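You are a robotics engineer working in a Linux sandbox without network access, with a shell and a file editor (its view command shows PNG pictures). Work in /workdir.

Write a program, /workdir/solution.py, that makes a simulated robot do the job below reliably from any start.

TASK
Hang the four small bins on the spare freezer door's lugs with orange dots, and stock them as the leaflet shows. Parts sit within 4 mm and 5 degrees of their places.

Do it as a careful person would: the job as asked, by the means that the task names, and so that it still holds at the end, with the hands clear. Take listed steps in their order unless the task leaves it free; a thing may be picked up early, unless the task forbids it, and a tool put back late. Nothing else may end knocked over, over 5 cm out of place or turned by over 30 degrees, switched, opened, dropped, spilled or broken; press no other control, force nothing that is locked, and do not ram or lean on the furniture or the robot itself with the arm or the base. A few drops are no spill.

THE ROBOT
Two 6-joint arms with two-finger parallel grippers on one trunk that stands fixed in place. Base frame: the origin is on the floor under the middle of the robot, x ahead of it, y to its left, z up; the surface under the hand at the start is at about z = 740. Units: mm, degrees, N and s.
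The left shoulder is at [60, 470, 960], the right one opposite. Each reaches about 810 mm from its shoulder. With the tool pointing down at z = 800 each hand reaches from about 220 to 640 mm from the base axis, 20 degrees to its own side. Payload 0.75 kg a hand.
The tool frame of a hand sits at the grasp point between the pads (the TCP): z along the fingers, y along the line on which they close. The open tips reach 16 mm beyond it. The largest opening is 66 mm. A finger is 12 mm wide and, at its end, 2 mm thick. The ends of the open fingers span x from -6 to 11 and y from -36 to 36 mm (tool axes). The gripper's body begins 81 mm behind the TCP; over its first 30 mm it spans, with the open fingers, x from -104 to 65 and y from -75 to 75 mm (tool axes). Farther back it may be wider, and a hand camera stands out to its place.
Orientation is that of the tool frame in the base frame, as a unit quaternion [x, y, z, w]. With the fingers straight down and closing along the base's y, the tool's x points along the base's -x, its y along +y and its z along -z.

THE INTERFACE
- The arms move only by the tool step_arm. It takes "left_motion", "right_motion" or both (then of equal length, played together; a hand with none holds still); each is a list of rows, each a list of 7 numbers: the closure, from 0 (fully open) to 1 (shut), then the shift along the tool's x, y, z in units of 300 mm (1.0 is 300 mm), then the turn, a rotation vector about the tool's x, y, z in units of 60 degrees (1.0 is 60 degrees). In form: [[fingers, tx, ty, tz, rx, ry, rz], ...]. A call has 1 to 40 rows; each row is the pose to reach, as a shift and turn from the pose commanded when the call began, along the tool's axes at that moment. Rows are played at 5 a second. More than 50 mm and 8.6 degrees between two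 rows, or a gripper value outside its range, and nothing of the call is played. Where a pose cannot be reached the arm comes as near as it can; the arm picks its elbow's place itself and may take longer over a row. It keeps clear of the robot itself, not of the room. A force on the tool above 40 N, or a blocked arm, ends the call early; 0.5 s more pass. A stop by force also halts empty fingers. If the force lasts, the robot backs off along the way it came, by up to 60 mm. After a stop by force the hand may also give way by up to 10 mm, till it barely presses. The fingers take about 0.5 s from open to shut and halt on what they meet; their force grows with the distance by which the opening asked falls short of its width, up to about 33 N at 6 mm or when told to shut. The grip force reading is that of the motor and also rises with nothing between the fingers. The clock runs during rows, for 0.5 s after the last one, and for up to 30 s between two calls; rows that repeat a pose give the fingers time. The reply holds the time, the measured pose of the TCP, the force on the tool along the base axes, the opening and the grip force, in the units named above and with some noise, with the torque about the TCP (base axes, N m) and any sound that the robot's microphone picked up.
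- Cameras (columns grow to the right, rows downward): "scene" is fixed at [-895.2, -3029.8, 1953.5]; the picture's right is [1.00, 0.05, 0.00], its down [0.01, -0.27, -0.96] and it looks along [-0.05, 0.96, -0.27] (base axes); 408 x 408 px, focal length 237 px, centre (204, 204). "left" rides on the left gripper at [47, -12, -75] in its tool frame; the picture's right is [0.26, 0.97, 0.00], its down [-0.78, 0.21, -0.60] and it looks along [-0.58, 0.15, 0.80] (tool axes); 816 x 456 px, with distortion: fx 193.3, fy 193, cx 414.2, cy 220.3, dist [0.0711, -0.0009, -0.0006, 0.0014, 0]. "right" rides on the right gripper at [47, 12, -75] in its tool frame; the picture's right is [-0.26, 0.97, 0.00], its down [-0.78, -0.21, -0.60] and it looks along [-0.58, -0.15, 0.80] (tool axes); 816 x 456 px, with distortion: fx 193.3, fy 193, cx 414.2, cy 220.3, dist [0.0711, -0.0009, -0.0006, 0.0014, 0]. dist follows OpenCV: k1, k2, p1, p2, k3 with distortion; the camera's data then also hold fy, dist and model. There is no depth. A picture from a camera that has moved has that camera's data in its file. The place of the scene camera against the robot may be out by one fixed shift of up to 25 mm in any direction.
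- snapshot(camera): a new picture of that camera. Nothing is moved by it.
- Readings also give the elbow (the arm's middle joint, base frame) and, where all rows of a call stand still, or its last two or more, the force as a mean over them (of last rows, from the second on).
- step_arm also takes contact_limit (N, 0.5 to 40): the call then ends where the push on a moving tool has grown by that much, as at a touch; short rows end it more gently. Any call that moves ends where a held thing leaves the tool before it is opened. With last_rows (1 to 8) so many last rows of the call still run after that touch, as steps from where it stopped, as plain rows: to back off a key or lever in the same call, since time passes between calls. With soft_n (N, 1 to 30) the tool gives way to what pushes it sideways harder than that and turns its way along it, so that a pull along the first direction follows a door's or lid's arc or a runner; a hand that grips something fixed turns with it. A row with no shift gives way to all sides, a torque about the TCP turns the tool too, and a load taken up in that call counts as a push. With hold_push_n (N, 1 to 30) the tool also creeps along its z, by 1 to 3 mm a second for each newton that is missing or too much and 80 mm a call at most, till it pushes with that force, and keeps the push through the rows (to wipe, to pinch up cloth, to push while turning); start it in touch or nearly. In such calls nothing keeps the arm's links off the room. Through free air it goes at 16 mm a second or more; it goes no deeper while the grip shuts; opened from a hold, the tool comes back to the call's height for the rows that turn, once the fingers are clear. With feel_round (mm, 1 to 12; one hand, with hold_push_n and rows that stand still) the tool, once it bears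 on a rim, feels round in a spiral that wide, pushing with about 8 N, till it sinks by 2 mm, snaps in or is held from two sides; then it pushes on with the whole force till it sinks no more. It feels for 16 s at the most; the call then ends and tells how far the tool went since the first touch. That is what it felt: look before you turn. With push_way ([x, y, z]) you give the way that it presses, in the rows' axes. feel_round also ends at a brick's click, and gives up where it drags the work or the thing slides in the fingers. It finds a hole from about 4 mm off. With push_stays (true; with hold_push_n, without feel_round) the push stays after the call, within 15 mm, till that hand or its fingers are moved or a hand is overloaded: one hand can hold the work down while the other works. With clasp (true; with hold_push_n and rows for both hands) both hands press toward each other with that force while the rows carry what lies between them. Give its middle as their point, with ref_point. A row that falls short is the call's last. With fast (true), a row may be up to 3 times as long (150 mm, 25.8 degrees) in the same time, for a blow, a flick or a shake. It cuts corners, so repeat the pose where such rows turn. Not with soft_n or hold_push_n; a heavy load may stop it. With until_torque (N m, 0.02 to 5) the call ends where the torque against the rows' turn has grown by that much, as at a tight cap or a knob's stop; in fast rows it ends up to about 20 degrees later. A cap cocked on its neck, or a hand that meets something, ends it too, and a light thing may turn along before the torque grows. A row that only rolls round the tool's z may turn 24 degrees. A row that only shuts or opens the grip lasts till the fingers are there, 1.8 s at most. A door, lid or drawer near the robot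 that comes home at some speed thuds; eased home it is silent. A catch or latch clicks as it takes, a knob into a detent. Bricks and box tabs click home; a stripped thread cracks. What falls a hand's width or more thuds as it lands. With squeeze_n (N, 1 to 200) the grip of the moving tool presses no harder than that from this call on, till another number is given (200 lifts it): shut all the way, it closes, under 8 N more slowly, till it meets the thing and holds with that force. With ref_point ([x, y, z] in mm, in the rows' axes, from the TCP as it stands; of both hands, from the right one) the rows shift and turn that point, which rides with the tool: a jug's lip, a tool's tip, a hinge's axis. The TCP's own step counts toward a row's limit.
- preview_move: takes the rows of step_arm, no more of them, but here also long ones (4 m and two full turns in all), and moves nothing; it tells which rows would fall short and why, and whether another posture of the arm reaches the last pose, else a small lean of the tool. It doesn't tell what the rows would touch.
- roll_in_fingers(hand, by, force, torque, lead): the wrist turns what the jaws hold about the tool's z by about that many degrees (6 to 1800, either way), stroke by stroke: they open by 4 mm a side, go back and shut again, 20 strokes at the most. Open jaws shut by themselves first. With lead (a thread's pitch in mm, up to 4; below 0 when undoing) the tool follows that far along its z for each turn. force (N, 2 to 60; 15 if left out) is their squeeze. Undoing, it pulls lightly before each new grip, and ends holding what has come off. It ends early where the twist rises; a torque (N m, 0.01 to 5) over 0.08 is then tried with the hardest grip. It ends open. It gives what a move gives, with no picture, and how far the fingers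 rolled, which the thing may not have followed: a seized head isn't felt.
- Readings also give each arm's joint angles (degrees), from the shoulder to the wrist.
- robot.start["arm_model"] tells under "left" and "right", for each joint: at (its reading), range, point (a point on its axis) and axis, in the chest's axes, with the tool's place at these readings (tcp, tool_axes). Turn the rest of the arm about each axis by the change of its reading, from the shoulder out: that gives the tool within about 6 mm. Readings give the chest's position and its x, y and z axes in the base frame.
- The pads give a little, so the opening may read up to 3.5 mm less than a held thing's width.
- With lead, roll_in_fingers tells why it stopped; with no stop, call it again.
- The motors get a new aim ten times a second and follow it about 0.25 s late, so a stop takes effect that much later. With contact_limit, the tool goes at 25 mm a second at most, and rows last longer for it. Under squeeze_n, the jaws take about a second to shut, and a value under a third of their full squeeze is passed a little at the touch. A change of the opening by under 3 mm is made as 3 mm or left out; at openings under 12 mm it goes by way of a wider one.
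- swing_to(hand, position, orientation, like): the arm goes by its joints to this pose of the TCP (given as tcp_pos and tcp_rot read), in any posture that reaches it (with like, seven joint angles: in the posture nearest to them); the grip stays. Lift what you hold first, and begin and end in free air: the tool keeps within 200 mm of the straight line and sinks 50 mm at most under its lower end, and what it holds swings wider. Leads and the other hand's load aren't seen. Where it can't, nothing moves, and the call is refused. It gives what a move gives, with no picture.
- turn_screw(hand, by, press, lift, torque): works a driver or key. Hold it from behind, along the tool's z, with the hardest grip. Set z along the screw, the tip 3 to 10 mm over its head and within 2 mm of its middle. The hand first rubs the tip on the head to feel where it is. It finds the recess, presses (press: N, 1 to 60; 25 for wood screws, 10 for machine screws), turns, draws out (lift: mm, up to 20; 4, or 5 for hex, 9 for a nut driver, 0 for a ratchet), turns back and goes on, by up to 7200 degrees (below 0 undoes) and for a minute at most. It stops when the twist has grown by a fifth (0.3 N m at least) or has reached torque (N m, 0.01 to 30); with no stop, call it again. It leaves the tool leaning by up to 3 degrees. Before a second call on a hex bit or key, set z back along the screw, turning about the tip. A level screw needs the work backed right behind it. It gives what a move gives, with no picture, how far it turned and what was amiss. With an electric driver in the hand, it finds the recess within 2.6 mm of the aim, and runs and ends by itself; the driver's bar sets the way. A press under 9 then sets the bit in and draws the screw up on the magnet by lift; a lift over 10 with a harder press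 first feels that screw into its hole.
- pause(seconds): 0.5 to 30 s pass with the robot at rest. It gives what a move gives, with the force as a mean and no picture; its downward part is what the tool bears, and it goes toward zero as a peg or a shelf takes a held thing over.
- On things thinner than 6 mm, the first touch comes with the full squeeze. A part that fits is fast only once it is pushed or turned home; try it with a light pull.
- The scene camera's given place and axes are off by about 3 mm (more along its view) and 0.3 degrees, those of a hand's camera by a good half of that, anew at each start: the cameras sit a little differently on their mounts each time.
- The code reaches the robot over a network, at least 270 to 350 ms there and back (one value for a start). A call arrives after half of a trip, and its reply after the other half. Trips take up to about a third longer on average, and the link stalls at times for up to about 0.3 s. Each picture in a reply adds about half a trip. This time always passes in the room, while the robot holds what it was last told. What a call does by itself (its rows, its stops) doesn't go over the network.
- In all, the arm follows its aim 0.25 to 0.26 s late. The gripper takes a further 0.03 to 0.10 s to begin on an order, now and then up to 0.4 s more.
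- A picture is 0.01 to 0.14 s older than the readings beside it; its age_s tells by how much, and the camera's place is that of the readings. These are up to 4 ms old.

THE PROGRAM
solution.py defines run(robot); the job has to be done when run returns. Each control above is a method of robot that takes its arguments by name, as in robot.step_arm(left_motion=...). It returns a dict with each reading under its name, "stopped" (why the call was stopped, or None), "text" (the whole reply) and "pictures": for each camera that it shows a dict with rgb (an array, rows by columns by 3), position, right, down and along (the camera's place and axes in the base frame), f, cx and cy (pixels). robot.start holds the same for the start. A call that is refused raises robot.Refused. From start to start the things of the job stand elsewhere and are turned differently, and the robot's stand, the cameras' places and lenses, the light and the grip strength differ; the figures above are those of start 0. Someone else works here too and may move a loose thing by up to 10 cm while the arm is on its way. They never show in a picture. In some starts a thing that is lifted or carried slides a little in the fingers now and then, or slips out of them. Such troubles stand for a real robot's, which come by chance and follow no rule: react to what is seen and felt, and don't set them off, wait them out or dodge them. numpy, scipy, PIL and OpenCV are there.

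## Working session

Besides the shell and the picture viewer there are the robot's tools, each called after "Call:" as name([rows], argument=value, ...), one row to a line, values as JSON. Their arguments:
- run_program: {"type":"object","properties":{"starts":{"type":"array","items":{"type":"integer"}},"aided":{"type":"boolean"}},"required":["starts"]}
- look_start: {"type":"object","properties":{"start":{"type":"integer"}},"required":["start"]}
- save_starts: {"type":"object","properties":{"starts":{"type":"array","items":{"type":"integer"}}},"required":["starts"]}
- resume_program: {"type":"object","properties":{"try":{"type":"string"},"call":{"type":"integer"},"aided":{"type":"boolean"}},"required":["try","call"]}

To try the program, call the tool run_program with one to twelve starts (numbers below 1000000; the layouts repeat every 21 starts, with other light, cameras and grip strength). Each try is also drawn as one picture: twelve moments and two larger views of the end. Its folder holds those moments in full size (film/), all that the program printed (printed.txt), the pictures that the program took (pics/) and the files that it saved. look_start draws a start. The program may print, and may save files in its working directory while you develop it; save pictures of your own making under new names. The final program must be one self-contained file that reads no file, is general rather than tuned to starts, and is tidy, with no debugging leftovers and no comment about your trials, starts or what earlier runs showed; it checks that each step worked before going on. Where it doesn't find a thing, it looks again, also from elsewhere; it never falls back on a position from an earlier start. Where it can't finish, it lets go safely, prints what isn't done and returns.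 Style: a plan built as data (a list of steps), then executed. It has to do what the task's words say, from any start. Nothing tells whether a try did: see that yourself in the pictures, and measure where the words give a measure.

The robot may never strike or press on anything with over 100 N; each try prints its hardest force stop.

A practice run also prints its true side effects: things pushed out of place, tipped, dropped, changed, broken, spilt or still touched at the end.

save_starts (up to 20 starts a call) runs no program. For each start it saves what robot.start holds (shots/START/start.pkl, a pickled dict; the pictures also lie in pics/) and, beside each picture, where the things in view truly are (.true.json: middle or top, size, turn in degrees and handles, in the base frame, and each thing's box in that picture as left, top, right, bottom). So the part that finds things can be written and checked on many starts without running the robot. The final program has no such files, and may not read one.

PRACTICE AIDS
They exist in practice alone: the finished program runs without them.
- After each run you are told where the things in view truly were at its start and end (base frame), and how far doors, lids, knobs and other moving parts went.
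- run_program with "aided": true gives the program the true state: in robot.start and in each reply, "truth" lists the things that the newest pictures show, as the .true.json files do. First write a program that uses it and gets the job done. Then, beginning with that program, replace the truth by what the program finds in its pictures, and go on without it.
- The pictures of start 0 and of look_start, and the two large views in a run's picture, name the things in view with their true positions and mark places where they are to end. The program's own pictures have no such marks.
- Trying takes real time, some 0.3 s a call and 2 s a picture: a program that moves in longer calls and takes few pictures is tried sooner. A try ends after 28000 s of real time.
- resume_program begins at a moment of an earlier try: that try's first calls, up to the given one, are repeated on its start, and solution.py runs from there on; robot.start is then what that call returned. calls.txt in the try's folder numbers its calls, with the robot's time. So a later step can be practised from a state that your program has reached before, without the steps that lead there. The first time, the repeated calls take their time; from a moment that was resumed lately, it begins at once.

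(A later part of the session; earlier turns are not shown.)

```bash
cd /workdir; cat src/h_grasp.py; wc -l src/*.py; cat dev/lg.sh dev/nl.sh dev/mk.sh
```

```text
from g_arm import *

# ------------------------------------------------------------------ grasps

# The tool's pose on a thing as it is taken and once it is lifted, the openings to come and to go with,
# and how much room (mm) another grasp may have more before it is preferred.
Grasp = collections.namedtuple("Grasp", "pose lifted coming going cost")
# The poses through which a thing goes, where it comes to rest when let go, and the cost of that way.
Way = collections.namedtuple("Way", "poses rest cost")

BACK_OFF = shift(0, 0, -50)
LEAVING = np.array([shift(0, 0, -12), shift(0, 0, -25), BACK_OFF])
FINGERTIPS = np.vstack([apply(pose, spaced(a, b, 0.5, ends=True))
                        for pose in finger_poses(0) for a, b, _, _ in FINGER[0].edges()])
BIN_DEPTH = 1.5       # of a hung bin's origin in the door
HOOK_HEIGHT = 44.0    # of the lugs' middle over a hung bin's underside
FLOOR = 5.0           # of the goods over that underside
RAISED = 21.5         # from where it hangs, a bin's hooks pass between the lugs
DROOP = 1.0           # degrees by which a bin hangs from its one wall
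MOST_COCK = 15        # degrees between a pack and the fingers that a shallow grip keeps
RIM = (-35.9, 53.5)   # the inner side and the top of the front rim, from the middle of a bin's floor
LEAN = 2.0            # mm by which a can's middle comes forward on a bin's sloping floor
SKID = 0.17           # mm that a pack skids inward as it stands up, for each degree


def bin_grasps():
    """By a side wall, between the hook and the front rim. The flatter the hand, the less room is spared."""
    for side, pitch, roll in itertools.product((1, -1), (35, 40, 45, 50, 52.5, 55, 57.5, 60, 65), (0, 180)):
        back, front = np.interp(pitch, (40, 55), (-0.5, 4)), np.interp(pitch, (40, 55), (-30, -37))
        tool = aim((0, side * 86.8, 80), 0, pitch, roll)
        tool = shift(back - apply(tool, FINGER[0].corners)[:, 0].max(), 0, 0) @ tool
        while FINGER[0].gap(apply(inv(tool), (front, 0, 60)) * [1, 0, 1] + [0, 6, 0]) > 1:
            tool = shift(0, 0, -0.25) @ tool
        drooped = shift(tool[:3, 3]) @ turn("x", -DROOP * side) @ shift(-tool[:3, 3]) @ tool
        yield Grasp(tool, drooped, 24, 12.5, 0.15 * (pitch - 35) + 0.3 * max(pitch - 50, 0) + 2 * (roll == 0))


def can_grasps():
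    """Near the top: only the thin ends of the fingers fit between the cans in a bin."""
    for height, pitch, roll in itertools.product((76, 85, 93), range(0, 75, 5), (0, 180)):
        tool = aim((0, 0, height), 0, pitch, roll) @ shift(-3.5, 0, -9)
        yield Grasp(tool, tool, FULL_OPENING, 56, 0.02 * pitch + 1.5 * (roll > 0) + 0.012 * (height - 76) ** 2)


def pack_grip(shape, cock, bite, lean, offset, roll):
    """Tool pose and width across a pack's thin side, cocked by so many degrees, the far pad biting so deep.

    A cocked hand leans back from the pack, which the arms need to reach the door. The shallower
    the bite, the more of that lean the grip keeps.
    """
    depth, _, height = shape.size
    turned = turn("y", 180 - cock) @ turn("x", lean) @ turn("z", roll)
    lowest = min(apply(turned, [(-2, 0, 16), (9, 0, 16)]), key=lambda corner: corner[2])
    below = depth * np.tan(np.radians(cock)) + bite
    across = turn("y", -cock)[:3, 0]
    width = across @ [depth, 0, below]
    return shift([-depth / 2, offset, height - below] + across * width / 2 - lowest) @ turned, width


def pack_grasps(shape, bites, offsets=(0,), step=5):
    leans = np.arange(-60, 61, step)
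    for (cock, bite), lean, offset, roll in itertools.product(bites, leans, offsets, (90, -90)):
        tool, width = pack_grip(shape, cock, bite, lean, offset, roll)
        lifted, _ = pack_grip(shape, min(cock, MOST_COCK), bite, lean, offset, roll)
        yield Grasp(tool, lifted, min(width + 20, FULL_OPENING), shape.size[0] + 16,
                    0.02 * abs(lean) + 0.12 * abs(offset) + 30 / bite - 1)


CARRYING = {BIN: list(bin_grasps()), CAN: list(can_grasps()),
            CARTON: list(pack_grasps(CARTON, [(15, 8)], (-10, -5, 0, 5, 10), 2.5)),
            BOX: list(pack_grasps(BOX, [(12, 10)], step=2.5))}
PASSING = {**CARRYING, **{shape: list(pack_grasps(shape, [(0, 28), (0, 15)], step=10)) for shape in (CARTON, BOX)}}
UNHOOKING = {BIN: [grasp._replace(coming=grasp.going) for grasp in CARRYING[BIN]]}


def twins(shape, pose):
    """The poses at which a shape looks as it does at this one."""
    return pose @ turn("z", np.arange(0, 360, shape.symmetry or 5))


def ways_in(shape, place):
    """Ways into a place on the door. A pack goes in tilted and stands up when it is let go."""
    if shape is BIN:
        stations = ((-50, RAISED), (-24, RAISED), (0, RAISED), (0, 0))
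        return [Way([place @ shift(x, 0, z) for x, z in stations], place, 0)]
    if shape is CAN:
        stations = ((-60, 104), (0, 104), (0, 62), (0, 0))
        return [Way([place @ shift(x + LEAN, 0, z) @ twin for x, z in stations], place, 0)
                for twin in twins(CAN, np.eye(4))]
    ways, half = [], shape.size[0] / 2
    for tilt in (0, 4, 8, *range(10, 23)):
        edge = max(-half - SKID * tilt, RIM[0] + 0.7 + RIM[1] * np.tan(np.radians(tilt)))
        excess = edge + half + SKID * tilt
        stations = ((RIM[0] - 33, RIM[1] + 18, tilt + 6), (RIM[0] + 12, RIM[1] + 11, tilt + 6), (edge, 0, tilt))
        ways.append(Way([place @ shift(x, 0, z) @ turn("y", -angle) @ shift(half, 0, 0) for x, z, angle in stations],
                        place @ shift(excess, 0, 0),
                        0.15 * tilt + 0.5 * max(tilt - 13, 0) + excess * min(1.5 * excess, 4)))
    return ways


def ways_down(shape, pose):
    return [Way([twin @ shift(0, 0, 30), twin], twin, 0) for twin in twins(shape, pose)]


def shoves(toward, depth):
    """Tool poses, with costs, at which shut fingertips that reach so deep under the origin bear on it from one side."""
    for heading, pitch, roll in itertools.product(range(-50, 51, 10), range(25, 75, 5), (0, 90, 180, -90)):
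        tool = aim((0, 0, 0), heading, pitch, roll)
        points = apply(tool, FINGERTIPS)
        lowest = points[points[:, 2].argmin()]
        below = points[points[:, 2] < lowest[2] + depth]
        touch = below[(below @ toward).argmax()]
        lead = (touch - lowest) @ toward
        if lead < 2.9 * depth and lowest @ tool[:3, 2] > 15:
            touch = np.r_[touch[:2], lowest[2] + depth] + max(4.5 - lead, 0) * toward
            yield shift(-touch) @ tool, 0.05 * pitch + 0.03 * abs(heading) + 1.5 * (lead / depth) ** 2 + (roll != 180)


def presses():
    """Tool poses, with costs, at which the pads' ends bear on the origin from above. A flatter finger would slip."""
    for heading, pitch in itertools.product(range(-50, 51, 10), (25, 30, 35, 40)):
        yield aim((0, 0, 0), heading, pitch, 180) @ shift(2, 0, -16), 0.2 * max(pitch - 30, 0)
  124 src/a_geo.py
  105 src/b_solid.py
  132 src/c_shape.py
  144 src/d_view.py
  132 src/e_cal.py
  121 src/f_fit.py
  307 src/g_arm.py
  122 src/h_grasp.py
  576 src/i_job.py
 1763 total
#!/bin/bash
# brief log: lg.sh run [from-pattern]
for d in /workdir/runs/$1*; do echo "== $(basename $d)"; awk -v p="${2:-.}" '$0~p{f=1} f' $d/log.txt | grep -v -E '^ [0-9]+ (pick|carry|hang|set_down) .* d[0-2]\.[0-9]$|settle|route|TEXT|-nb|^# hang the lower|open true' | sed 's/ c0\.[0-9]*//; s/ dyaw/ dy/; s/  */ /g' | cut -c1-${W:-150} | awk '!(s[$0]++)' | head -${N:-45}; done
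#!/bin/bash
for f in /workdir/runs/$1*/log.txt; do grep -v -E 'TEXT|settle|route|-nb|^  shove|File|\^\^|raise' $f | awk -v p="${2:-.}" '$0~p{f=1} f' | sed 's/ c0\.[0-9]*//; s/ dyaw[-0-9.]*//; s/  */ /g; s/ e0\..*//; s/ err.*//; s/ 0\. *\]/]/; s/ true//; s/ tilt[0-9/]*//; s/^ [0-9]* reach_for/at/; s/^ [0-9]* shove//;  s/^ [0-9]* //; s/\[ /[/g; s/ [0-9]*\.\] yaw/]/; s/want.*//; s/\. / /g; s/\.\]/]/' | tr '\n' '|' | sed 's/|#/\n#/g'; echo; done
#!/bin/bash
cd /workdir/src; python3 ../dev/build.py $(ls [a-y]_*.py) $(for f in "$@"; do echo ../dev/$f; done); python3 -c "import ast;ast.parse(open('/workdir/solution.py').read())"
```

```bash
cd /workdir; cat src/g_arm.py; cat dev/spy.py
```

```text
from f_fit import *

# ------------------------------------------------------------------ motion

LINK_MASSES = np.array([0.8, 0.8, 0.32, 0.41, 0.12, 0.6])    # kg
LINK_MIDDLES = [(0, 0, 0), (20, 0, 220), (0, 0, 105), (0, 0, 50), (0, 0, 40), (0, 0, 85), (0, 0, 0)]
SAG = np.array([0.17, 0.17, 0.19, 0.9, 0.5, 0])              # degrees for each N m
FRICTION = np.array([0.25, 0, 0.4, 0.2, 0.13, 0.25])         # degrees
LOAD_FRICTION = np.array([0, 0.09, 0, 0, 0, 0])              # degrees for each N m
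LEAST_BEND = 28.0                                            # degrees of the elbow that leave reach to spare
AMPLE = 12.0                                                 # mm of room beyond which more is no better
JUMP = np.array([0.2, 0.2, 0.25, 0.4, 0.4, 0.4])             # degrees, the least that a joint moves


def joint_torques(hand, joints, load):
    """The torques (N m) of the arm's weight and of a force on the tool."""
    frames, forces = chain(hand, joints), np.vstack([np.outer(LINK_MASSES, -9.81 * UP), load])
    middles = np.array([apply(frame, middle) for frame, middle in zip(frames, LINK_MIDDLES)])
    torques = []
    for k, (frame, axis) in enumerate(zip(frames, JOINT_AXES)):
        moment = np.cross(middles[k:] - frame[:3, 3], forces[k:]).sum(axis=0) / 1000
        torques.append(moment @ (frame[:3, 2] * MIRROR[hand] if axis == "z" else frame[:3, 1]))
    return np.array(torques)


def roomy(hand, joints):
    """Whether a posture is far from the joints' limits and has the wrist well before the shoulder."""
    frames = chain(hand, joints)
    ahead = (frames[4][:3, 3] - SHOULDER[hand]) @ frames[0][:3, 0]
    return joint_room(joints) > 3 and joints[2] > 35 and ahead > 110


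def joint_line(a, b, step):
    count = max(1, int(np.ceil(np.abs(b - a).max() / step)))
    return a + np.linspace(0, 1, count + 1)[1:, None] * (b - a)


class Arm:
    """One arm, driven so that its true tool, not its command, gets where it is sent."""

    def __init__(self, robot, hand):
        self.robot, self.hand = robot, hand
        self.note(robot.start)
        self.calibration = Calibration(hand, self.read_tool, robot.start["pictures"][hand])
        self.closure, self.command = 0.0, None
        self.bias, self.drag = np.zeros(6), np.zeros(6)    # learnt changes to sag and friction
        self.held, self.hold = None, None    # the thing in the hand, and its pose in the tool's frame
        self.load = np.zeros(3)    # the force (N) on the hand
        self.grasp, self.trail = None, []    # the last grasp, and the postures since it was in free air

    def note(self, reply):
        self.read_tool = shift(reply[f"{self.hand}_tcp_pos"])
        self.read_tool[:3, :3] = Rotation.from_quat(reply[f"{self.hand}_tcp_rot"]).as_matrix()
        self.joints = inverse(self.hand, self.read_tool)
        if np.isnan(self.joints).any():
            self.joints = np.delete(reply[f"{self.hand}_joint angles"], 2)
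        self.opening = reply[f"{self.hand}_grip_width"]

    @property
    def tool(self):
        return self.calibration.tool(self.joints)

    def look(self):
        picture = self.robot.snapshot(camera=self.hand)["pictures"][self.hand]
        view = View(picture, self.calibration, self.opening)
        self.joints = view.joints
        return view

    def lead(self, joints, way):
        """The command that brings the joints here against sag and friction, moving the given way."""
        torques = joint_torques(self.hand, joints, self.load)
        friction = FRICTION + LOAD_FRICTION * abs(torques) + self.drag
        return joints + way * friction - SAG * torques + self.bias

    def take_over(self):
        """Make the commanded pose a known one."""
        command = self.lead(self.joints, 0)
        pose = forward(self.hand, command)
        self.note(self.robot.swing_to(
            hand=self.hand, position=pose[:3, 3].tolist(), like=np.insert(command, 2, 0).tolist(),
            orientation=Rotation.from_matrix(pose[:3, :3]).as_quat().tolist()))
        self.command = command

    def send(self, commands, **options):
        """Play commanded joint angles, one set to a row."""
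        for first in range(0, len(commands), 40):
            part = commands[first:first + 40]
            steps = inv(forward(self.hand, self.command)) @ forward(self.hand, np.array(part))
            rows = [[self.closure] + (untwist(step) / np.repeat([300, 60], 3)).tolist() for step in steps]
            reply = self.robot.step_arm(**{f"{self.hand}_motion": rows}, **options)
            self.note(reply)
            self.command = part[-1]
            astray = abs(np.delete(reply[f"{self.hand}_joint angles"], 2) - self.command).max() > 12
            if reply["stopped"] or astray:
                self.command = None
                raise Trouble(f"the {self.hand} arm was stopped: {reply['stopped'] or 'it left its path'}")

    def follow(self, path, speed, free=True):
        """Follow a path of joint angles at so many mm a row; in free air, learn what it fell short."""
        if self.command is None:
            self.take_over()
        last, way, commands = self.joints, np.zeros(6), [self.command]
        for joints in path:
            way = np.clip(way + (joints - last) / 0.1, -1, 1)
            commands += list(joint_line(commands[-1], self.lead(joints, way), 0.5))
            last = joints
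        tools = forward(self.hand, np.array(commands))
        steps = np.array([untwist(step) for step in inv(tools[:-1]) @ tools[1:]])
        lengths = np.max([norm(steps[:, :3], axis=1), 5.5 * norm(steps[:, 3:], axis=1),
                          5 * abs(np.diff(commands, axis=0)).max(axis=1)], axis=0)
        reached = np.r_[0, np.cumsum(lengths + 1e-6)]
        count = int(reached[-1] / speed) + (4 if reached[-1] > 3 * speed else 2)
        rates = np.minimum(np.minimum(np.arange(count), np.arange(count)[::-1]) + 1, 3)
        marks = np.cumsum(rates) / rates.sum() * reached[-1]
        rows = np.transpose([np.interp(marks, reached, angles) for angles in np.transpose(commands)])
        self.send(list(rows) + [rows[-1]] * 2 + [self.lead(last, 0)])
        if free:
            short = np.clip(last - self.joints, -0.6, 0.6)
            self.bias = np.clip(self.bias + 0.5 * short * abs(way), -0.9, 0.9)
            self.drag = np.clip(self.drag + 0.15 * short * way, -0.5 * FRICTION - 0.1, 0.5)

    def bear(self, load):
        """Stay in place against a force."""
        self.load = load
        self.follow([self.joints], 4, free=False)

    def draw(self, move, press, pull):
        """Press the fingertips down, and draw them along against a pull until they have made the move."""
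        aimed = shift(move) @ self.tool
        goal = apply(aimed, TIPS)
        self.bear(press * UP)
        for count in range(9):
            left = (goal - apply(self.tool, TIPS)) * [1, 1, 0]
            if left @ unit(move) < 0.6:
                break
            aimed = shift(bool(count) * left) @ aimed
            self.load = press * UP - pull * unit(left)
            self.glide(aimed, speed=2, free=False)
        self.bear(0 * UP)

    def line(self, start, goal, step=8.0):
        """Joint angles along a straight way of the tool; None if it leaves the arm's range."""
        move = untwist(inv(start) @ goal)
        count = int(max(norm(move[:3]), 4 * norm(move[3:])) / step) + 1
        path = self.calibration.joints(start @ np.array([twist(move * k / count) for k in range(count + 1)]))
        reached = joint_room(path) > -5
        if reached[-1] and abs(np.diff(path[reached], axis=0)).max(initial=0) < 3 * step:
            return path[1:][reached[1:]]
        return None

    def glide(self, *goals, speed=10.0, free=True):
        """Go straight from goal to goal."""
        lines = [self.line(start, goal) for start, goal in zip((self.tool,) + goals, goals)]
        if any(line is None for line in lines):
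            raise Trouble(f"the {self.hand} arm cannot go straight to its goal")
        self.trail += [self.joints] + list(np.vstack(lines))[:-1]
        self.follow(np.vstack(lines), speed, free)

    def withdraw(self, goal, speed):
        """Go straight to a goal from which there is no need to back out."""
        try:
            self.glide(goal, speed=speed)
        finally:
            self.trail = []

    def retrace(self):
        """Back out along the way by which the hand has glided in."""
        trail, self.trail = self.trail, []
        if trail:
            self.follow(trail[::-1], 8, free=False)

    def settle(self, goal, point=(0, 0, 0), tolerance=1.0, heights=0.3, tries=6):
        """Bring a point of the tool to its goal. Joints move in jumps, so as few as can be are moved."""
        weights = np.array([1, 1, heights, 0.5, 0.5, 0.5])    # for each mm along x, y, z and each degree

        def miss(joints):
            tool = self.calibration.tool(joints)
            return weights * np.r_[apply(tool, point) - apply(goal, point), untwist(inv(goal) @ tool)[3:]]

        def correction(chosen):
            step = np.zeros(6)
            step[list(chosen)] = np.linalg.lstsq(rates[:, chosen], -now, rcond=0.01)[0]
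            too_fine = np.maximum(JUMP - abs(step), 0)[list(chosen)] * norm(rates[:, chosen], axis=0)
            return np.sum((now + rates @ step) ** 2) + np.sum(0.2 + too_fine ** 2), list(step)

        for _ in range(tries):
            now = miss(self.joints)
            if norm(now) < tolerance:
                break
            if norm(now) > 25:
                raise Trouble(f"the {self.hand} arm is far from its goal")
            rates = np.transpose([miss(self.joints + step) - now for step in np.eye(6)])
            _, step = min(correction(chosen) for count in range(1, 7)
                          for chosen in itertools.combinations(range(6), count))
            self.follow([self.joints + step], 10)
        return norm(miss(self.joints))

    def grip(self, opening, squeeze=200, rows=3):
        """Set the fingers to an opening, or shut them on a thing."""
        if self.command is None:
            self.take_over()
        self.closure = 1 - opening / FULL_OPENING
        self.send([self.command] * rows, squeeze_n=squeeze)

    def grips(self, shape):
        """Whether the shut fingers stand as far apart as the shape holds them."""
        return shape.width[0] < self.opening < shape.width[1]

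    def clearance(self, path, solids, skin, far=60.0):
        """Least distance of the forearm, and of points that ride with the tool, from the solids."""
        frames = self.calibration.frames(np.atleast_2d(path))
        far = least_gap(apply(frames[3], FOREARM_SKIN), solids, far)
        return least_gap(apply(frames[6], skin), solids, far)

    def easiest(self, runs, costs, solids, opening, least):
        """Value and index of the best of several runs of tool poses, each with its tightest first.

        The value is the room (mm) that the hand has, less the cost and less for joints near their limits.
        """
        paths = self.calibration.joints(runs)
        limits = np.fmin(joint_room(paths), paths[..., 2] - LEAST_BEND).min(axis=1)
        costs = costs + 0.04 * np.maximum(14 - limits, 0) ** 2
        best, skin = (-np.inf, None), hand_skin(opening)
        for k in np.argsort(costs):
            needed = max(least, best[0] + costs[k])
            if (limits[k] >= 0 and needed < AMPLE
                    and least_gap(apply(runs[k, 0], skin), solids, needed + 0.1) > needed):
                room = self.clearance(paths[k], solids, skin, AMPLE)
                if room > least:
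                    best = max(best, (room - 1.5 * max(4 - room, 0) - costs[k], k), key=lambda pair: pair[0])
        return best

    def skin(self):
        """Points on the hand and on what it holds, in the tool's frame."""
        load = [apply(self.hold, self.held.shape.skin)] if self.held else []
        return np.vstack([hand_skin(self.opening)] + load)

    def rise(self, solids, heights=range(0, 121, 15)):
        """Go straight up until the hand, with what it holds, is well clear of the solids."""
        best, tool, skin = (-np.inf, None), self.tool, self.skin()
        for height in heights:
            path = self.line(tool, shift(0, 0, height) @ tool)
            room = -np.inf if path is None else self.clearance(path[-1], solids, skin, 24)
            if room < best[0] - 3:
                break
            if room > best[0] + 2:
                best = (room, path if height else None)
        if best[1] is not None:
            self.follow(best[1], 12)

    def vias(self, start, goal):
        """Postures above, behind and beside the direct way between two postures."""
        for share, back, aside, up in itertools.product(
                (0, 0.33, 0.67, 1), (0, 45, 100, 170), (0, -80, 80), (0, 50, 110, 180)):
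            direct = start + share * (goal - start)
            joints = self.calibration.joints(shift(-back, aside, up) @ self.calibration.tool(direct))
            if joint_room(joints) > -99 and (back or up):
                yield np.r_[joints[:3], direct[3:]]
                if not aside and abs(joints - direct).max() < 50:
                    yield joints

    def route(self, goal, solids, margin):
        """The shortest path of joint angles to the goal that keeps off the solids, or None."""
        start, skin = self.joints, self.skin()
        ends = [self.clearance(joints, solids, skin) - 2 for joints in (start, goal)]

        def is_open(a, b):
            path = joint_line(a, b, 1.5)
            needed = np.min([np.full(len(path), margin)] + [
                gap + margin / 45 * abs(path - end).max(axis=1) for gap, end in zip(ends, (start, goal))], axis=0)
            needed = 2 * (needed // 2)
            return all(self.clearance(path[needed == gap], solids, skin, gap + 1) > gap for gap in np.unique(needed))

        if is_open(start, goal):
            return joint_line(start, goal, 4)
        nodes = np.array([start, goal] + [via for via in self.vias(start, goal) if roomy(self.hand, via)
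                                          and self.clearance(via, solids, skin, margin + 6) > margin + 5])
        lengths = norm((nodes[:, None] - nodes) * [1, 1, 1, 0.5, 0.5, 0.3], axis=2) + 3
        lengths[0, 1], checked = np.inf, set()
        for _ in range(150):
            _, before = dijkstra(lengths, indices=0, return_predecessors=True)
            stops = [1]
            while stops[0] > 0:
                stops.insert(0, before[stops[0]])
            if stops[0] < 0:
                return None
            for a, b in zip(stops, stops[1:]):
                if (a, b) not in checked and not is_open(nodes[a], nodes[b]):
                    near = [norm(nodes - nodes[end], axis=1) < (12 if end > 1 else 1) for end in (a, b)]
                    lengths[np.ix_(*near)] += 25
                    lengths[a, b] = np.inf
                    break
                checked.add((a, b))
            else:
                return np.vstack([joint_line(nodes[a], nodes[b], 4) for a, b in zip(stops, stops[1:])])

    def travel(self, goal, solids):
        """Go to a pose round the solids; the tighter the way, the slower."""
        joints = self.calibration.joints(goal)
        if joint_room(joints) < -5:
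            raise Trouble(f"the {self.hand} arm cannot reach its goal")
        self.trail = []
        for margin in 24, 14, 8:
            path = self.route(joints, solids, margin)
            if path is not None:
                return self.follow(path, margin if self.held else 1.3 * margin)
        raise Trouble(f"the {self.hand} arm finds no free way")
import traceback,builtins
LOGF=open('log.txt','w')
def print(*a): builtins.print(*a,file=LOGF,flush=True)
LIMIT=3000; PEEK=True; MEAS=[]; SNAPS=[]
class Spy:
    def __init__(s,r): s.r=r; s.start=r.start; s.Refused=r.Refused; s.truth=r.start.get('truth'); s.t=0; s.n=0; s.pic=None; s.prev=None
    job=None; told=set()
    def watch(s,truth):
        if not s.job or not truth or not s.job.things: return
        held=[a.held for a in s.job.arms if a.held]
        for t in true_things(truth):
            c=np.array(t.raw['centre'])+GAUGE; ds=[norm(apply(u.pose,u.shape.middle[:3,3])-c) for u in s.job.things if u.shape is t.shape]+[norm(apply(a.tool@a.hold,a.held.shape.middle[:3,3])-c) for a in s.job.arms if a.held]
            if ds and min(ds)>9 and s.job.door is not None and (key:=tuple(c//3)) not in s.told and not s.told.add(key): print('   WATCH',s.n,t.shape.name,c-GAUGE,t.raw['yaw'],t.raw['tilt'],f'{min(ds):.0f}')
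    def __getattr__(s,k):
        f=getattr(s.r,k)
        def call(**kw):
            if s.t>LIMIT: raise TimeoutError
            x=f(**kw); s.t=x.get('t',s.t); s.n+=1
            if k=='snapshot': s.truth=x.get('truth'); s.pic=x['pictures'][kw['camera']]; SNAPS.append(dict(n=s.n,hand=kw['camera'],pic=packpic(s.pic),truth=s.truth,reply={a:b for a,b in x.items() if a not in('pictures','truth')},prev=s.prev))
            else: s.prev={a:b for a,b in x.items() if a not in('pictures','truth')}
            if k=='snapshot': s.watch(x.get('truth'))
            if x.get('stopped'): print('   STOP',k,x['stopped'])
            snd=[l for l in x.get('text','').split('\n') if not l.startswith(('t:','left_','right_','chest','taken','left joints allow','right joints allow'))]
            if snd: print('   TEXT',s.n,snd)
            return x
        return call
GAUGE=np.zeros(3)
def terr(truth,thing):
    ts=[t for t in true_things(truth) if t.shape is thing.shape]
    if not ts: return None,'unseen'
    m=apply(thing.pose,thing.shape.middle[:3,3])-GAUGE; t=min(ts,key=lambda t:norm(np.array(t.raw['centre'])-m)); r=t.raw
    sym=thing.shape.symmetry; dy=((heading_of(thing.pose)-r['yaw']-90+sym/2)%sym-sym/2) if sym else 0
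    return t,f"true{np.array(r['centre'],float)} yaw{(r['yaw']+180)%180-90:.0f} tilt{r['tilt']}/{r['foot_top_z'][1]-r['foot_top_z'][0]-thing.shape.size[2]:.0f} err{m-r['centre']} dyaw{dy:.1f} tilt{tilt_of(thing.pose):.1f}"
def caldict(a): return {k:v for k,v in a.calibration.__dict__.items() if k!='placed'}
def packpic(p): return dict(p,rgb=cv2.imencode('.png',p['rgb'])[1])
def instrument(spy):
    f0=Fit.__init__; FITS=[]
    def finit(self,*a,**k): f0(self,*a,**k); FITS[:]=FITS[-1:]+[self]
    Fit.__init__=finit
    m0=Job.measure
    def measure(self,arm,thing,spread,*a,**k):
        import sys
        tag=sys._getframe(1).f_code.co_name+('-nb' if 'least' in k else ''); guess=arm.tool@arm.hold if thing is arm.held else thing.pose; fit=None
        try:
            r=m0(self,arm,thing,spread,*a,**k); fit=[f for f in FITS if f.pose is thing.pose][0]; return r
        finally:
            print(f' {spy.n} {tag}',terr(spy.truth,thing)[1],f'e{fit.edges:.2f} c{fit.colour:.2f} n{fit.seen:.0f}' if fit else 'FAILED',f'op{arm.opening}',f'd{r:.1f}' if fit else '')
            MEAS.append(dict(n=spy.n,tag=tag,hand=arm.hand,opening=arm.opening,pic=SNAPS[-1]['pic'],truth=spy.truth,shape=thing.shape.name,guess=guess,pose=thing.pose,held=thing is arm.held,spread=spread,cal=caldict(arm),door=self.door,others=[(t.shape.name,t.pose) for t in self.things if t is not thing]))
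    Job.measure=measure
    s0=Arm.settle
    def settle(self,goal,*a,**k):
        n=spy.n; r=s0(self,goal,*a,**k)
        if spy.n-n>2 or r>1.5: print(f'   settle {spy.n-n} tries miss {r:.1f}',self.tool[:3,3]-goal[:3,3],'bias',self.bias)
        return r
    Arm.settle=settle
    t0=Arm.route
    def route(self,goal,solids,margin):
        t=time.time(); p=t0(self,goal,solids,margin)
        if p is None or margin<24 or time.time()-t>2: print(f'   route m{margin}',None if p is None else len(p),f'{time.time()-t:.1f}s')
        return p
    Arm.route=route
    p0=Job.pick
    def pick(self,m,*a,**k):
        g=m.grasp.pose; print(f'  move {m.arm.hand} v{m.value:.1f} from{(m.pose[:3,3]-GAUGE)[:2].round()} hd{heading_of(m.pose):.0f} tcp{g[:3,3].round()} z{g[:3,2].round(2)} x{g[:3,0].round(1)}'); return p0(self,m,*a,**k)
    Job.pick=pick
    n0=Job.find
    def find(self,views):
        dd=[x['centre'] for s in SNAPS for x in s['truth'] or [] if x['name']=='spare freezer door']
        if dd and not GAUGE.any(): GAUGE[:]=self.door[:3,3]-[dd[0][0]-59,dd[0][1],740]; print('gauge',GAUGE,'door',dd[0],'levels',self.levels.tolist())
        t=time.time(); n0(self,views); print(' find',len(views),'views',len(self.things),f'things {time.time()-t:.0f}s')
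        seen={tuple(x['centre']):x for s in SNAPS[-len(views):] for x in s['truth'] or [] if x['name'] in NAMES}
        for th in self.things:
            if not th.step:
                u,txt=terr(list(seen.values()),th)
                if u is None or th.shape.apart(th.pose,shift(GAUGE)@u.pose)>2: print('   ',th.shape.name,txt)
    Job.find=find
    g0=Arm.grip
    def grip(self,opening,*a,**k):
        import sys
        th=self.held; pk=PEEK and th and th.step and th.shape is not BIN and sys._getframe(1).f_code.co_name=='let_go'
        def show(tag): sn=spy.snapshot(camera=self.hand); u=Thing(th.shape,self.tool@self.hold); print('   ',tag,terr(sn['truth'],u)[1],f'j3 {self.joints[2]:.0f}')
        if pk: show('down')
        g0(self,opening,*a,**k)
        if pk: show('open')
    Arm.grip=grip
    q0=Job.perform
    def perform(self,step):
        n=spy.n
        if self.error(step)[0]>=9: print('#',step.words,f't{spy.t:.0f} call{spy.n}')
        q0(self,step)
        if spy.n>n: STATES[spy.n]=freeze(self)
    Job.perform=perform
    j0=Job.__init__
    def init(self,*a): j0(self,*a); spy.job=self
    Job.__init__=init
STATES={}
def freeze(job):
    return pickle.dumps(dict(gauge=GAUGE,door=job.door,levels=job.levels,span=job.span,grounds=[(g.corners,h) for g,h in job.grounds],things=[(t.shape.name,t.pose,t.home,PLAN.index(t.step) if t.step else None) for t in job.things],
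      arms=[({k:v for k,v in a.__dict__.items() if k in('joints','opening','closure','command','bias','drag','read_tool')},caldict(a)) for a in job.arms]))
def thaw(spy,run,call):
    d=pickle.loads(pickle.load(open(f'/workdir/runs/{run}/states.pkl','rb'))[call]); SH={s.name:s for s in (BIN,CAN,CARTON,BOX)}
    spy.start=dict(pickle.load(open('/workdir/shots/0/start.pkl','rb'))); job=Job(spy,PLAN); spy.n=call; GAUGE[:]=d['gauge']
    job.grounds=[(Solid(c),h) for c,h in d.get('grounds',[])]
    for k in 'door','levels','span': setattr(job,k,d[k])
    for n,p,h,s in d['things']: t=Thing(SH[n],p); t.home=h; t.step=None if s is None else PLAN[s]; job.things.append(t)
    for a,(x,c) in zip(job.arms,d['arms']): a.__dict__.update(x); a.calibration.__dict__.update(c); a.calibration.adopt(a.calibration.values)
    if not job.grounds:
        th=job.things; job.things=[Thing(t.shape,t.home) for t in th]
        st=pickle.load(open(f'/workdir/runs/{run}/snaps.pkl','rb'))[0]; job.things=true_things(st['truth'])
        for t in job.things: t.pose=shift(GAUGE)@t.pose
        job.note_grounds(); job.things=th
    job.sure=True; return job
def dump(spy):
    pickle.dump(MEAS,open('meas.pkl','wb')); pickle.dump(STATES,open('states.pkl','wb'))
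    pickle.dump((dict(spy.r.start,pictures={h:packpic(p) for h,p in spy.r.start['pictures'].items()}),SNAPS),open('snaps.pkl','wb'))
def known_job(robot):
    spy=Spy(robot); instrument(spy); job=Job(spy,PLAN); arms,job.door,s=known(spy); job.arms=list(arms.values()); spy.job=job; job.levels=np.array([[0,4],[1,5]])
    job.things=true_things(robot.start['truth']); ys=np.concatenate([apply(t.pose,t.shape.skin)[:,1] for t in job.things]); job.span=ys.min(),ys.max(); job.sure=True; job.note_grounds()
    return spy,job
_e0=Arm.easiest
_d0=Arm.draw
def _draw(self,move,press,pull):
    a=apply(self.tool,TIPS); n=self.robot.n; _d0(self,move,press,pull); print('   draw',move,f'press{press:.0f} calls{self.robot.n-n} made',apply(self.tool,TIPS)-a)
Arm.draw=_draw
def _easy(self,runs,costs,solids,opening,least):
    import sys
    r=_e0(self,runs,costs,solids,opening,least)
    if opening==0 and r[1] is not None: print('  shove',self.hand,f'v{r[0]:.1f} cost{costs[r[1]]:.1f} z',runs[r[1],0,:3,2].round(2),'x',runs[r[1],0,:3,0].round(1),'stroke',runs[r[1],1,:3,3]-runs[r[1],0,:3,3])
    return r
Arm.easiest=_easy
```

```bash
cd /workdir; N=60 dev/lg.sh 043_start4 '^# stand the left carton'; N=60 dev/lg.sh 043_start10 '^# stand the box'
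```

```text
== 043_start4
# stand the left carton in the lower right bin t465 call194
 move right v10.8 from[ 398. -233.] hd3 tcp[-0. -2. 80.] z[ 0. 0. -1.] x[-0. -1. -0.]
 215 check true[416. -56. 790.] yaw0 tilt0/0 err[-0.1 0.3 0.1] dy-0.0 tilt0.0 e0.89 n58 op63.8 d1.3
 move left v-4.9 from[416. -56.] hd-0 tcp[ -4. -13. 96.] z[ 0.2 -0.3 -0.9] x[ 0.1 0.9 -0.3]
 STOP step_arm stopped in row 10 (left hand): the held thing left the tool; the commanded pose is now the measured one
To stand the left carton in the lower right bin: the left arm was stopped: stopped in row 10 (left hand): the held thing left the tool; the commanded 
 find 7 views 10 things 8s
 move left v-4.9 from[417. -57.] hd0 tcp[ -4. -13. 96.] z[ 0.2 -0.3 -0.9] x[ 0.1 0.9 -0.3]
 down true[614. 52. 890.] yaw0 tilt14/8 err[-1.5 0.5 0.1] dy-0.1 tilt12.3 j3 36
 WATCH 279 carton [620. 53. 886.] -92.0 2 9
 281 check true[620. 53. 886.] yaw-2 tilt2/1 err[-0.4 -0.1 0.8] dy-0.0 tilt2.1 e0.61 n138 op64.4 d8.5
 shove left v2.8 cost2.1 z [ 0.6 0. -0.8] x [0.8 0. 0.6] stroke [ 8. -0.3 0. ]
 shove right v-0.1 cost4.0 z [ 0.8 0.4 -0.5] x [0.4 0.2 0.9] stroke [ 8. -0.3 0. ]
 285 reach_for true[620. 53. 886.] yaw-2 tilt2/1 err[-0. 0.4 1.2] dy-0.2 tilt2.3 e0.59 n149 op65.8 d0.7
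 292 shove true[622. 52. 886.] yaw-1 tilt2/1 err[-2. 1.4 1.2] dy-1.2 tilt2.3 FAILED op0.0 
To stand the left carton in the lower right bin: the carton is not where it should be.
 298 inspect true[622. 52. 886.] yaw-1 tilt2/1 err[0.1 0.1 0.1] dy-0.4 tilt1.5 e0.63 n216 op0.0 d2.7
 shove left v2.1 cost2.1 z [ 0.6 0. -0.8] x [0.8 0. 0.6] stroke [ 5.5 -0.1 0. ]
 shove right v-1.0 cost4.0 z [ 0.8 0.4 -0.5] x [0.4 0.2 0.9] stroke [ 5.5 -0.1 0. ]
 302 reach_for true[622. 52. 886.] yaw-1 tilt2/1 err[0.5 0.7 1. ] dy0.1 tilt2.1 e0.64 n149 op65.8 d1.2
 313 shove true[624. 52. 887.] yaw-1 tilt2/1 err[ 0.7 0.2 -0. ] dy0.3 tilt1.9 e0.66 n98 op0.0 d2.3
 315 shove true[626. 51. 887.] yaw0 tilt2/1 err[ 0.2 1. -0.1] dy0.2 tilt1.7 e0.67 n100 op0.0 d1.4
 317 shove true[626. 52. 887.] yaw0 tilt2/1 err[ 0.9 0. -0.2] dy-0.1 tilt1.8 e0.63 n100 op0.0 d0.7
 321 check true[626. 52. 887.] yaw0 tilt2/1 err[ 0.5 0.2 -0. ] dy-0.1 tilt2.3 e0.68 n146 op65.5 d0.6
# stand the right carton in the lower right bin t784 call321
 find 7 views 10 things 7s
 move right v10.4 from[ 611. -202.] hd-30 tcp[-0. 3. 82.] z[ 0. 0.3 -0.9] x[-0. -0.9 -0.3]
 355 carry true[ 418. -125. 812.] yaw0 tilt2/4 err[-0.4 0.2 0.2] dy0.4 tilt1.9 e0.90 n68 op39.7 d6.4
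 364 check true[ 415. -127. 790.] yaw0 tilt0/0 err[-0.2 0.4 0.1] dy0.2 tilt0.0 e0.93 n88 op63.8 d1.1
 move left v-3.2 from[ 415. -127.] hd0 tcp[-4. 13. 96.] z[ 0.2 -0.6 -0.7] x[ 0.2 0.8 -0.6]
 down true[613. -29. 892.] yaw-1 tilt15/8 err[-0.9 -0.3 0.3] dy0.5 tilt13.8 j3 31
 WATCH 403 carton [624. -29. 887.] -92.0 2 13
 405 check true[624. -29. 887.] yaw-2 tilt2/1 err[-0.7 0.4 -0.1] dy-0.2 tilt2.0 e0.77 n102 op64.1 d7.4
To stand the right carton in the lower right bin: no fingertip reaches the carton.
Giving up: could not stand the right carton in the lower right bin.
Not done: stand the right carton in the lower right bin; hang the upper left bin; hang the upper right bin; stand the box in the upper left bin.
end t 1004.7 door [626. 126. 740.] [[0, 4], [1, 5]] [np.float64(1.1), np.float64(1.1), np.float64(1.6), np.float64(1.4), np.float64(2.1), np.float64(2
== 043_start10
# stand the box in the upper left bin t1361 call526
 move left v-0.5 from[499. 15.] hd2 tcp[ -3. -5. 101.] z[ 0.2 -0.2 -0.9] x[ 0. 1. -0.2]
 548 set_down true[ 616. 272. 1051.] yaw0 tilt18/11 err[ 0.2 -0.7 -0.7] dy-0.1 tilt17.4 e0.90 n70 op43.8 d3.5
 down true[ 618. 270. 1030.] yaw0 tilt19/10 err[-4.2 -1. 0.6] dy-0.2 tilt12.5 j3 33
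 WATCH 561 box [ 622. 270. 1030.] -90.0 14 9
To stand the box in the upper left bin: the left arm cannot go straight to its goal.
 STOP step_arm stopped in row 11 (left hand): the held thing left the tool; the commanded pose is now the measured one
To stand the box in the upper left bin: the left arm was stopped: stopped in row 11 (left hand): the held thing left the tool; the commanded pose is n
 WATCH 567 box [379. 182. 774.] -107.0 90 366
 571 inspect true[379. 182. 774.] yaw-17 tilt90/-52 err[249.7 90.9 251. ] dy17.0 tilt0.0 FAILED op0.0 
 573 inspect true[379. 182. 774.] yaw-17 tilt90/-52 err[249.7 90.9 251. ] dy17.0 tilt0.0 FAILED op0.0 
To stand the box in the upper left bin: the box is not on the door.
 find 7 views 9 things 1s
 find 14 views 9 things 2s
 find 21 views 9 things 2s
To stand the box in the upper left bin: no loose box is in sight.
 find 7 views 9 things 2s
Giving up: could not stand the box in the upper left bin.
Traceback (most recent call last):
 File "solution.py", line 1932, in run
 try: real_run(spy)
 ~~~~~~~~^^^^^
 File "solution.py", line 1761, in run
 job.finish()
 ~~~~~~~~~~^^
 File "solution.py", line 1732, in finish
 arm.grip(FULL_OPENING)
 ~~~~~~~~^^^^^^^^^^^^^^
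 File "solution.py", line 1879, in grip
 g0(self,opening,*a,**k)
 ~~^^^^^^^^^^^^^^^^^^^^^
 File "solution.py", line 961, in grip
 self.send([self.command] * rows, squeeze_n=squeeze)
 ~~~~~~~~~^^^^^^^^^^^^^^^^^^^^^^^^^^^^^^^^^^^^^^^^^^
 File "solution.py", line 848, in send
 reply = self.robot.step_arm(**{f"{self.hand}_motion": rows}, **options)
 File "solution.py", line 1813, in call
 if s.t>LIMIT: raise TimeoutError
 ^^^^^^^^^^^^^^^^^^
TimeoutError

end t 3003.7 door [626. 168. 740.] [[0, 4], [1, 5]] [np.float64(1.3), np.float64(1.8), np.float64(2.3), np.float64(1.9), np.float64(1.7), np.float64(3
```

```bash
cd /workdir; awk '/^# stand the box/{f=1} f' runs/043_start10/log.txt | head -40 | cut -c1-260; ls runs/043_start10; grep -n -E '^ *(54[5-9]|55[0-9]|56[0-9])\b' runs/043_start10/calls.txt | cut -c1-200
```

```text
# stand the box in the upper left bin t1361 call526
  move left v-0.5 from[499.  15.] hd2 tcp[ -3.  -5. 101.] z[ 0.2 -0.2 -0.9] x[ 0.   1.  -0.2]
 529 pick true[499.  15. 793.] yaw2 tilt0/0 err[-0.8  1.3  1.4] dyaw-0.1 tilt0.0 e0.71 c0.88 n82 op66.0 d1.7
 532 pick true[499.  15. 793.] yaw2 tilt0/0 err[-0.5  1.2  0.7] dyaw0.1 tilt0.1 e0.78 c0.79 n79 op66.0 d0.7
 536 pick true[499.  18. 817.] yaw2 tilt3/3 err[-0.8 -0.5  0.4] dyaw-0.0 tilt1.8 e0.90 c0.81 n70 op44.8 d2.4
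 539 carry true[ 566.  272. 1098.] yaw0 tilt20/10 err[-0.2 -0.6 -0.1] dyaw-0.1 tilt19.2 e0.92 c0.86 n70 op44.8 d1.5
   settle 6 tries miss 6.0 [-4.6 -1.2 16.2] bias [-0.7  0.9  0.8  0.1 -0.1  0.1]
 548 set_down true[ 616.  272. 1051.] yaw0 tilt18/11 err[ 0.2 -0.7 -0.7] dyaw-0.1 tilt17.4 e0.90 c0.88 n70 op43.8 d3.5
   settle 6 tries miss 6.6 [-3.7 -4.1 -0.9] bias [-0.9  0.9  0.4  0.2 -0.   0.2]
   settle 2 tries miss 4.6 [-2.4 -3.3  2.5] bias [-0.9  0.9  0.2 -0.1 -0.1  0.2]
    down true[ 618.  270. 1030.] yaw0 tilt19/10 err[-4.2 -1.   0.6] dyaw-0.2 tilt12.5 j3 33
   WATCH 561 box [ 622.  270. 1030.] -90.0 14 9
    open true[ 622.  270. 1030.] yaw0 tilt14/8 err[-8.9 -1.3  0.6] dyaw-0.2 tilt12.4 j3 33
To stand the box in the upper left bin: the left arm cannot go straight to its goal.
   STOP step_arm stopped in row 11 (left hand): the held thing left the tool; the commanded pose is now the measured one
   TEXT 563 ['heard: thud, thud', 'stopped in row 11 (left hand): the held thing left the tool; the commanded pose is now the measured one']
To stand the box in the upper left bin: the left arm was stopped: stopped in row 11 (left hand): the held thing left the tool; the commanded pose is now the measured one.
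   WATCH 567 box [379. 182. 774.] -107.0 90 366
 571 inspect true[379. 182. 774.] yaw-17 tilt90/-52 err[249.7  90.9 251. ] dyaw17.0 tilt0.0 FAILED op0.0 
 573 inspect true[379. 182. 774.] yaw-17 tilt90/-52 err[249.7  90.9 251. ] dyaw17.0 tilt0.0 FAILED op0.0 
To stand the box in the upper left bin: the box is not on the door.
 find 7 views 9 things 1s
 find 14 views 9 things 2s
 find 21 views 9 things 2s
To stand the box in the upper left bin: no loose box is in sight.
 find 7 views 9 things 2s
 find 14 views 9 things 2s
 find 21 views 9 things 2s
To stand the box in the upper left bin: no loose box is in sight.
 find 7 views 9 things 1s
 find 14 views 9 things 2s
 find 21 views 9 things 2s
To stand the box in the upper left bin: no loose box is in sight.
 find 7 views 9 things 1s
 find 14 views 9 things 2s
 find 21 views 9 things 2s
To stand the box in the upper left bin: no loose box is in sight.
 find 7 views 9 things 2s
 find 14 views 9 things 2s
 find 21 views 9 things 2s
calls.txt
film
film.png
log.txt
meas.pkl
pics
printed.txt
snaps.pkl
solution.py
states.pkl
545:545 1416.3 s step_arm
546:546 1418.4 s step_arm
547:547 1420.8 s step_arm
548:548 1421.2 s snapshot
549:549 1424.7 s step_arm
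550:550 1426.6 s step_arm
551:551 1428.5 s step_arm
552:552 1430.6 s step_arm
553:553 1432.5 s step_arm
554:554 1434.4 s step_arm
555:555 1437.6 s step_arm
556:556 1439.5 s step_arm
557:557 1441.6 s step_arm
558:558 1443.7 s step_arm
559:559 1444.1 s snapshot
560:560 1446.9 s step_arm
561:561 1447.3 s snapshot
562:562 1449.3 s step_arm
563:563 1453.0 s step_arm
564:564 1454.1 s swing_to
565:565 1455.6 s step_arm
566:566 1459.8 s step_arm
567:567 1460.1 s snapshot
568:568 1464.6 s step_arm
569:569 1465.0 s snapshot
```

```bash
cd /workdir; for s in 1 3 8 9; do echo "== $s"; grep -E '^To |^# |STOP|^end|Not done|All bins' runs/043_start$s/log.txt | cut -c1-150 | sed 's/ in the lower.* bin t/ t/; s/np.float64//g'; grep -c reach_for runs/043_start$s/log.txt; done
```

```text
== 1
# hang the lower left bin t124 call55
# hang the lower right bin t210 call84
# stand the left can t278 call109
# stand the middle can t340 call134
# stand the right can t406 call163
# stand the left carton t534 call214
# stand the right carton t656 call258
# hang the upper left bin t863 call342
# hang the upper right bin t1004 call396
# stand the box in the upper left bin t1140 call454
   STOP step_arm stopped in row 7 (left hand): the held thing left the tool; the commanded pose is now the measured one
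To stand the box in the upper left bin: the left arm was stopped: stopped in row 7 (left hand): the held thing left the tool; the commanded pose is no
All bins are hung and stocked.
end t 1383.4 door [626. 114. 740.] [[0, 4], [1, 5]] [(1.8), (1.1), (1.6), (1.4), (2.8), (3
3
== 3
# hang the lower left bin t122 call55
# hang the lower right bin t201 call81
# stand the left can t272 call109
# stand the middle can t348 call141
# stand the right can t408 call167
# stand the left carton t474 call195
# stand the right carton t676 call280
# hang the upper left bin t805 call331
# hang the upper right bin t928 call380
To hang the upper right bin: the bin is not where it should be.
# stand the box in the upper left bin t1225 call494
Not done: stand the box in the upper left bin.
end t 1376.1 door [626. 108. 740.] [[0, 4], [1, 5]] [(0.9), (1.4), (1.3), (2.4), (1.6), (2
2
== 8
# hang the lower left bin t124 call55
# hang the lower right bin t212 call86
# stand the left can t284 call115
# stand the middle can t402 call159
# stand the right can t475 call190
# stand the left carton t546 call220
# stand the right carton t789 call322
# hang the upper left bin t1052 call428
# hang the upper right bin t1184 call477
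# stand the box in the upper left bin t1325 call537
All bins are hung and stocked.
end t 1477.9 door [626. 126. 740.] [[0, 4], [1, 5]] [(1.3), (0.6), (1.6), (1.0), (1.8), (2
6
== 9
# hang the lower left bin t121 call55
# hang the lower right bin t209 call86
# stand the left can t278 call113
# stand the middle can t339 call137
# stand the right can t392 call160
# stand the left carton t512 call208
# stand the right carton t714 call294
To stand the right carton in the lower right bin: no fingertip reaches the carton.
To stand the right carton in the lower right bin: no fingertip reaches the carton.
To stand the right carton in the lower right bin: no fingertip reaches the carton.
# hang the upper left bin t847 call346
# hang the upper right bin t1021 call411
# stand the box in the upper left bin t1161 call473
Not done: stand the box in the upper left bin.
end t 1368.3 door [626. 102. 740.] [[0, 4], [1, 5]] [(1.9), (1.6), (1.6), (1.1), (2.2), (2
4
```

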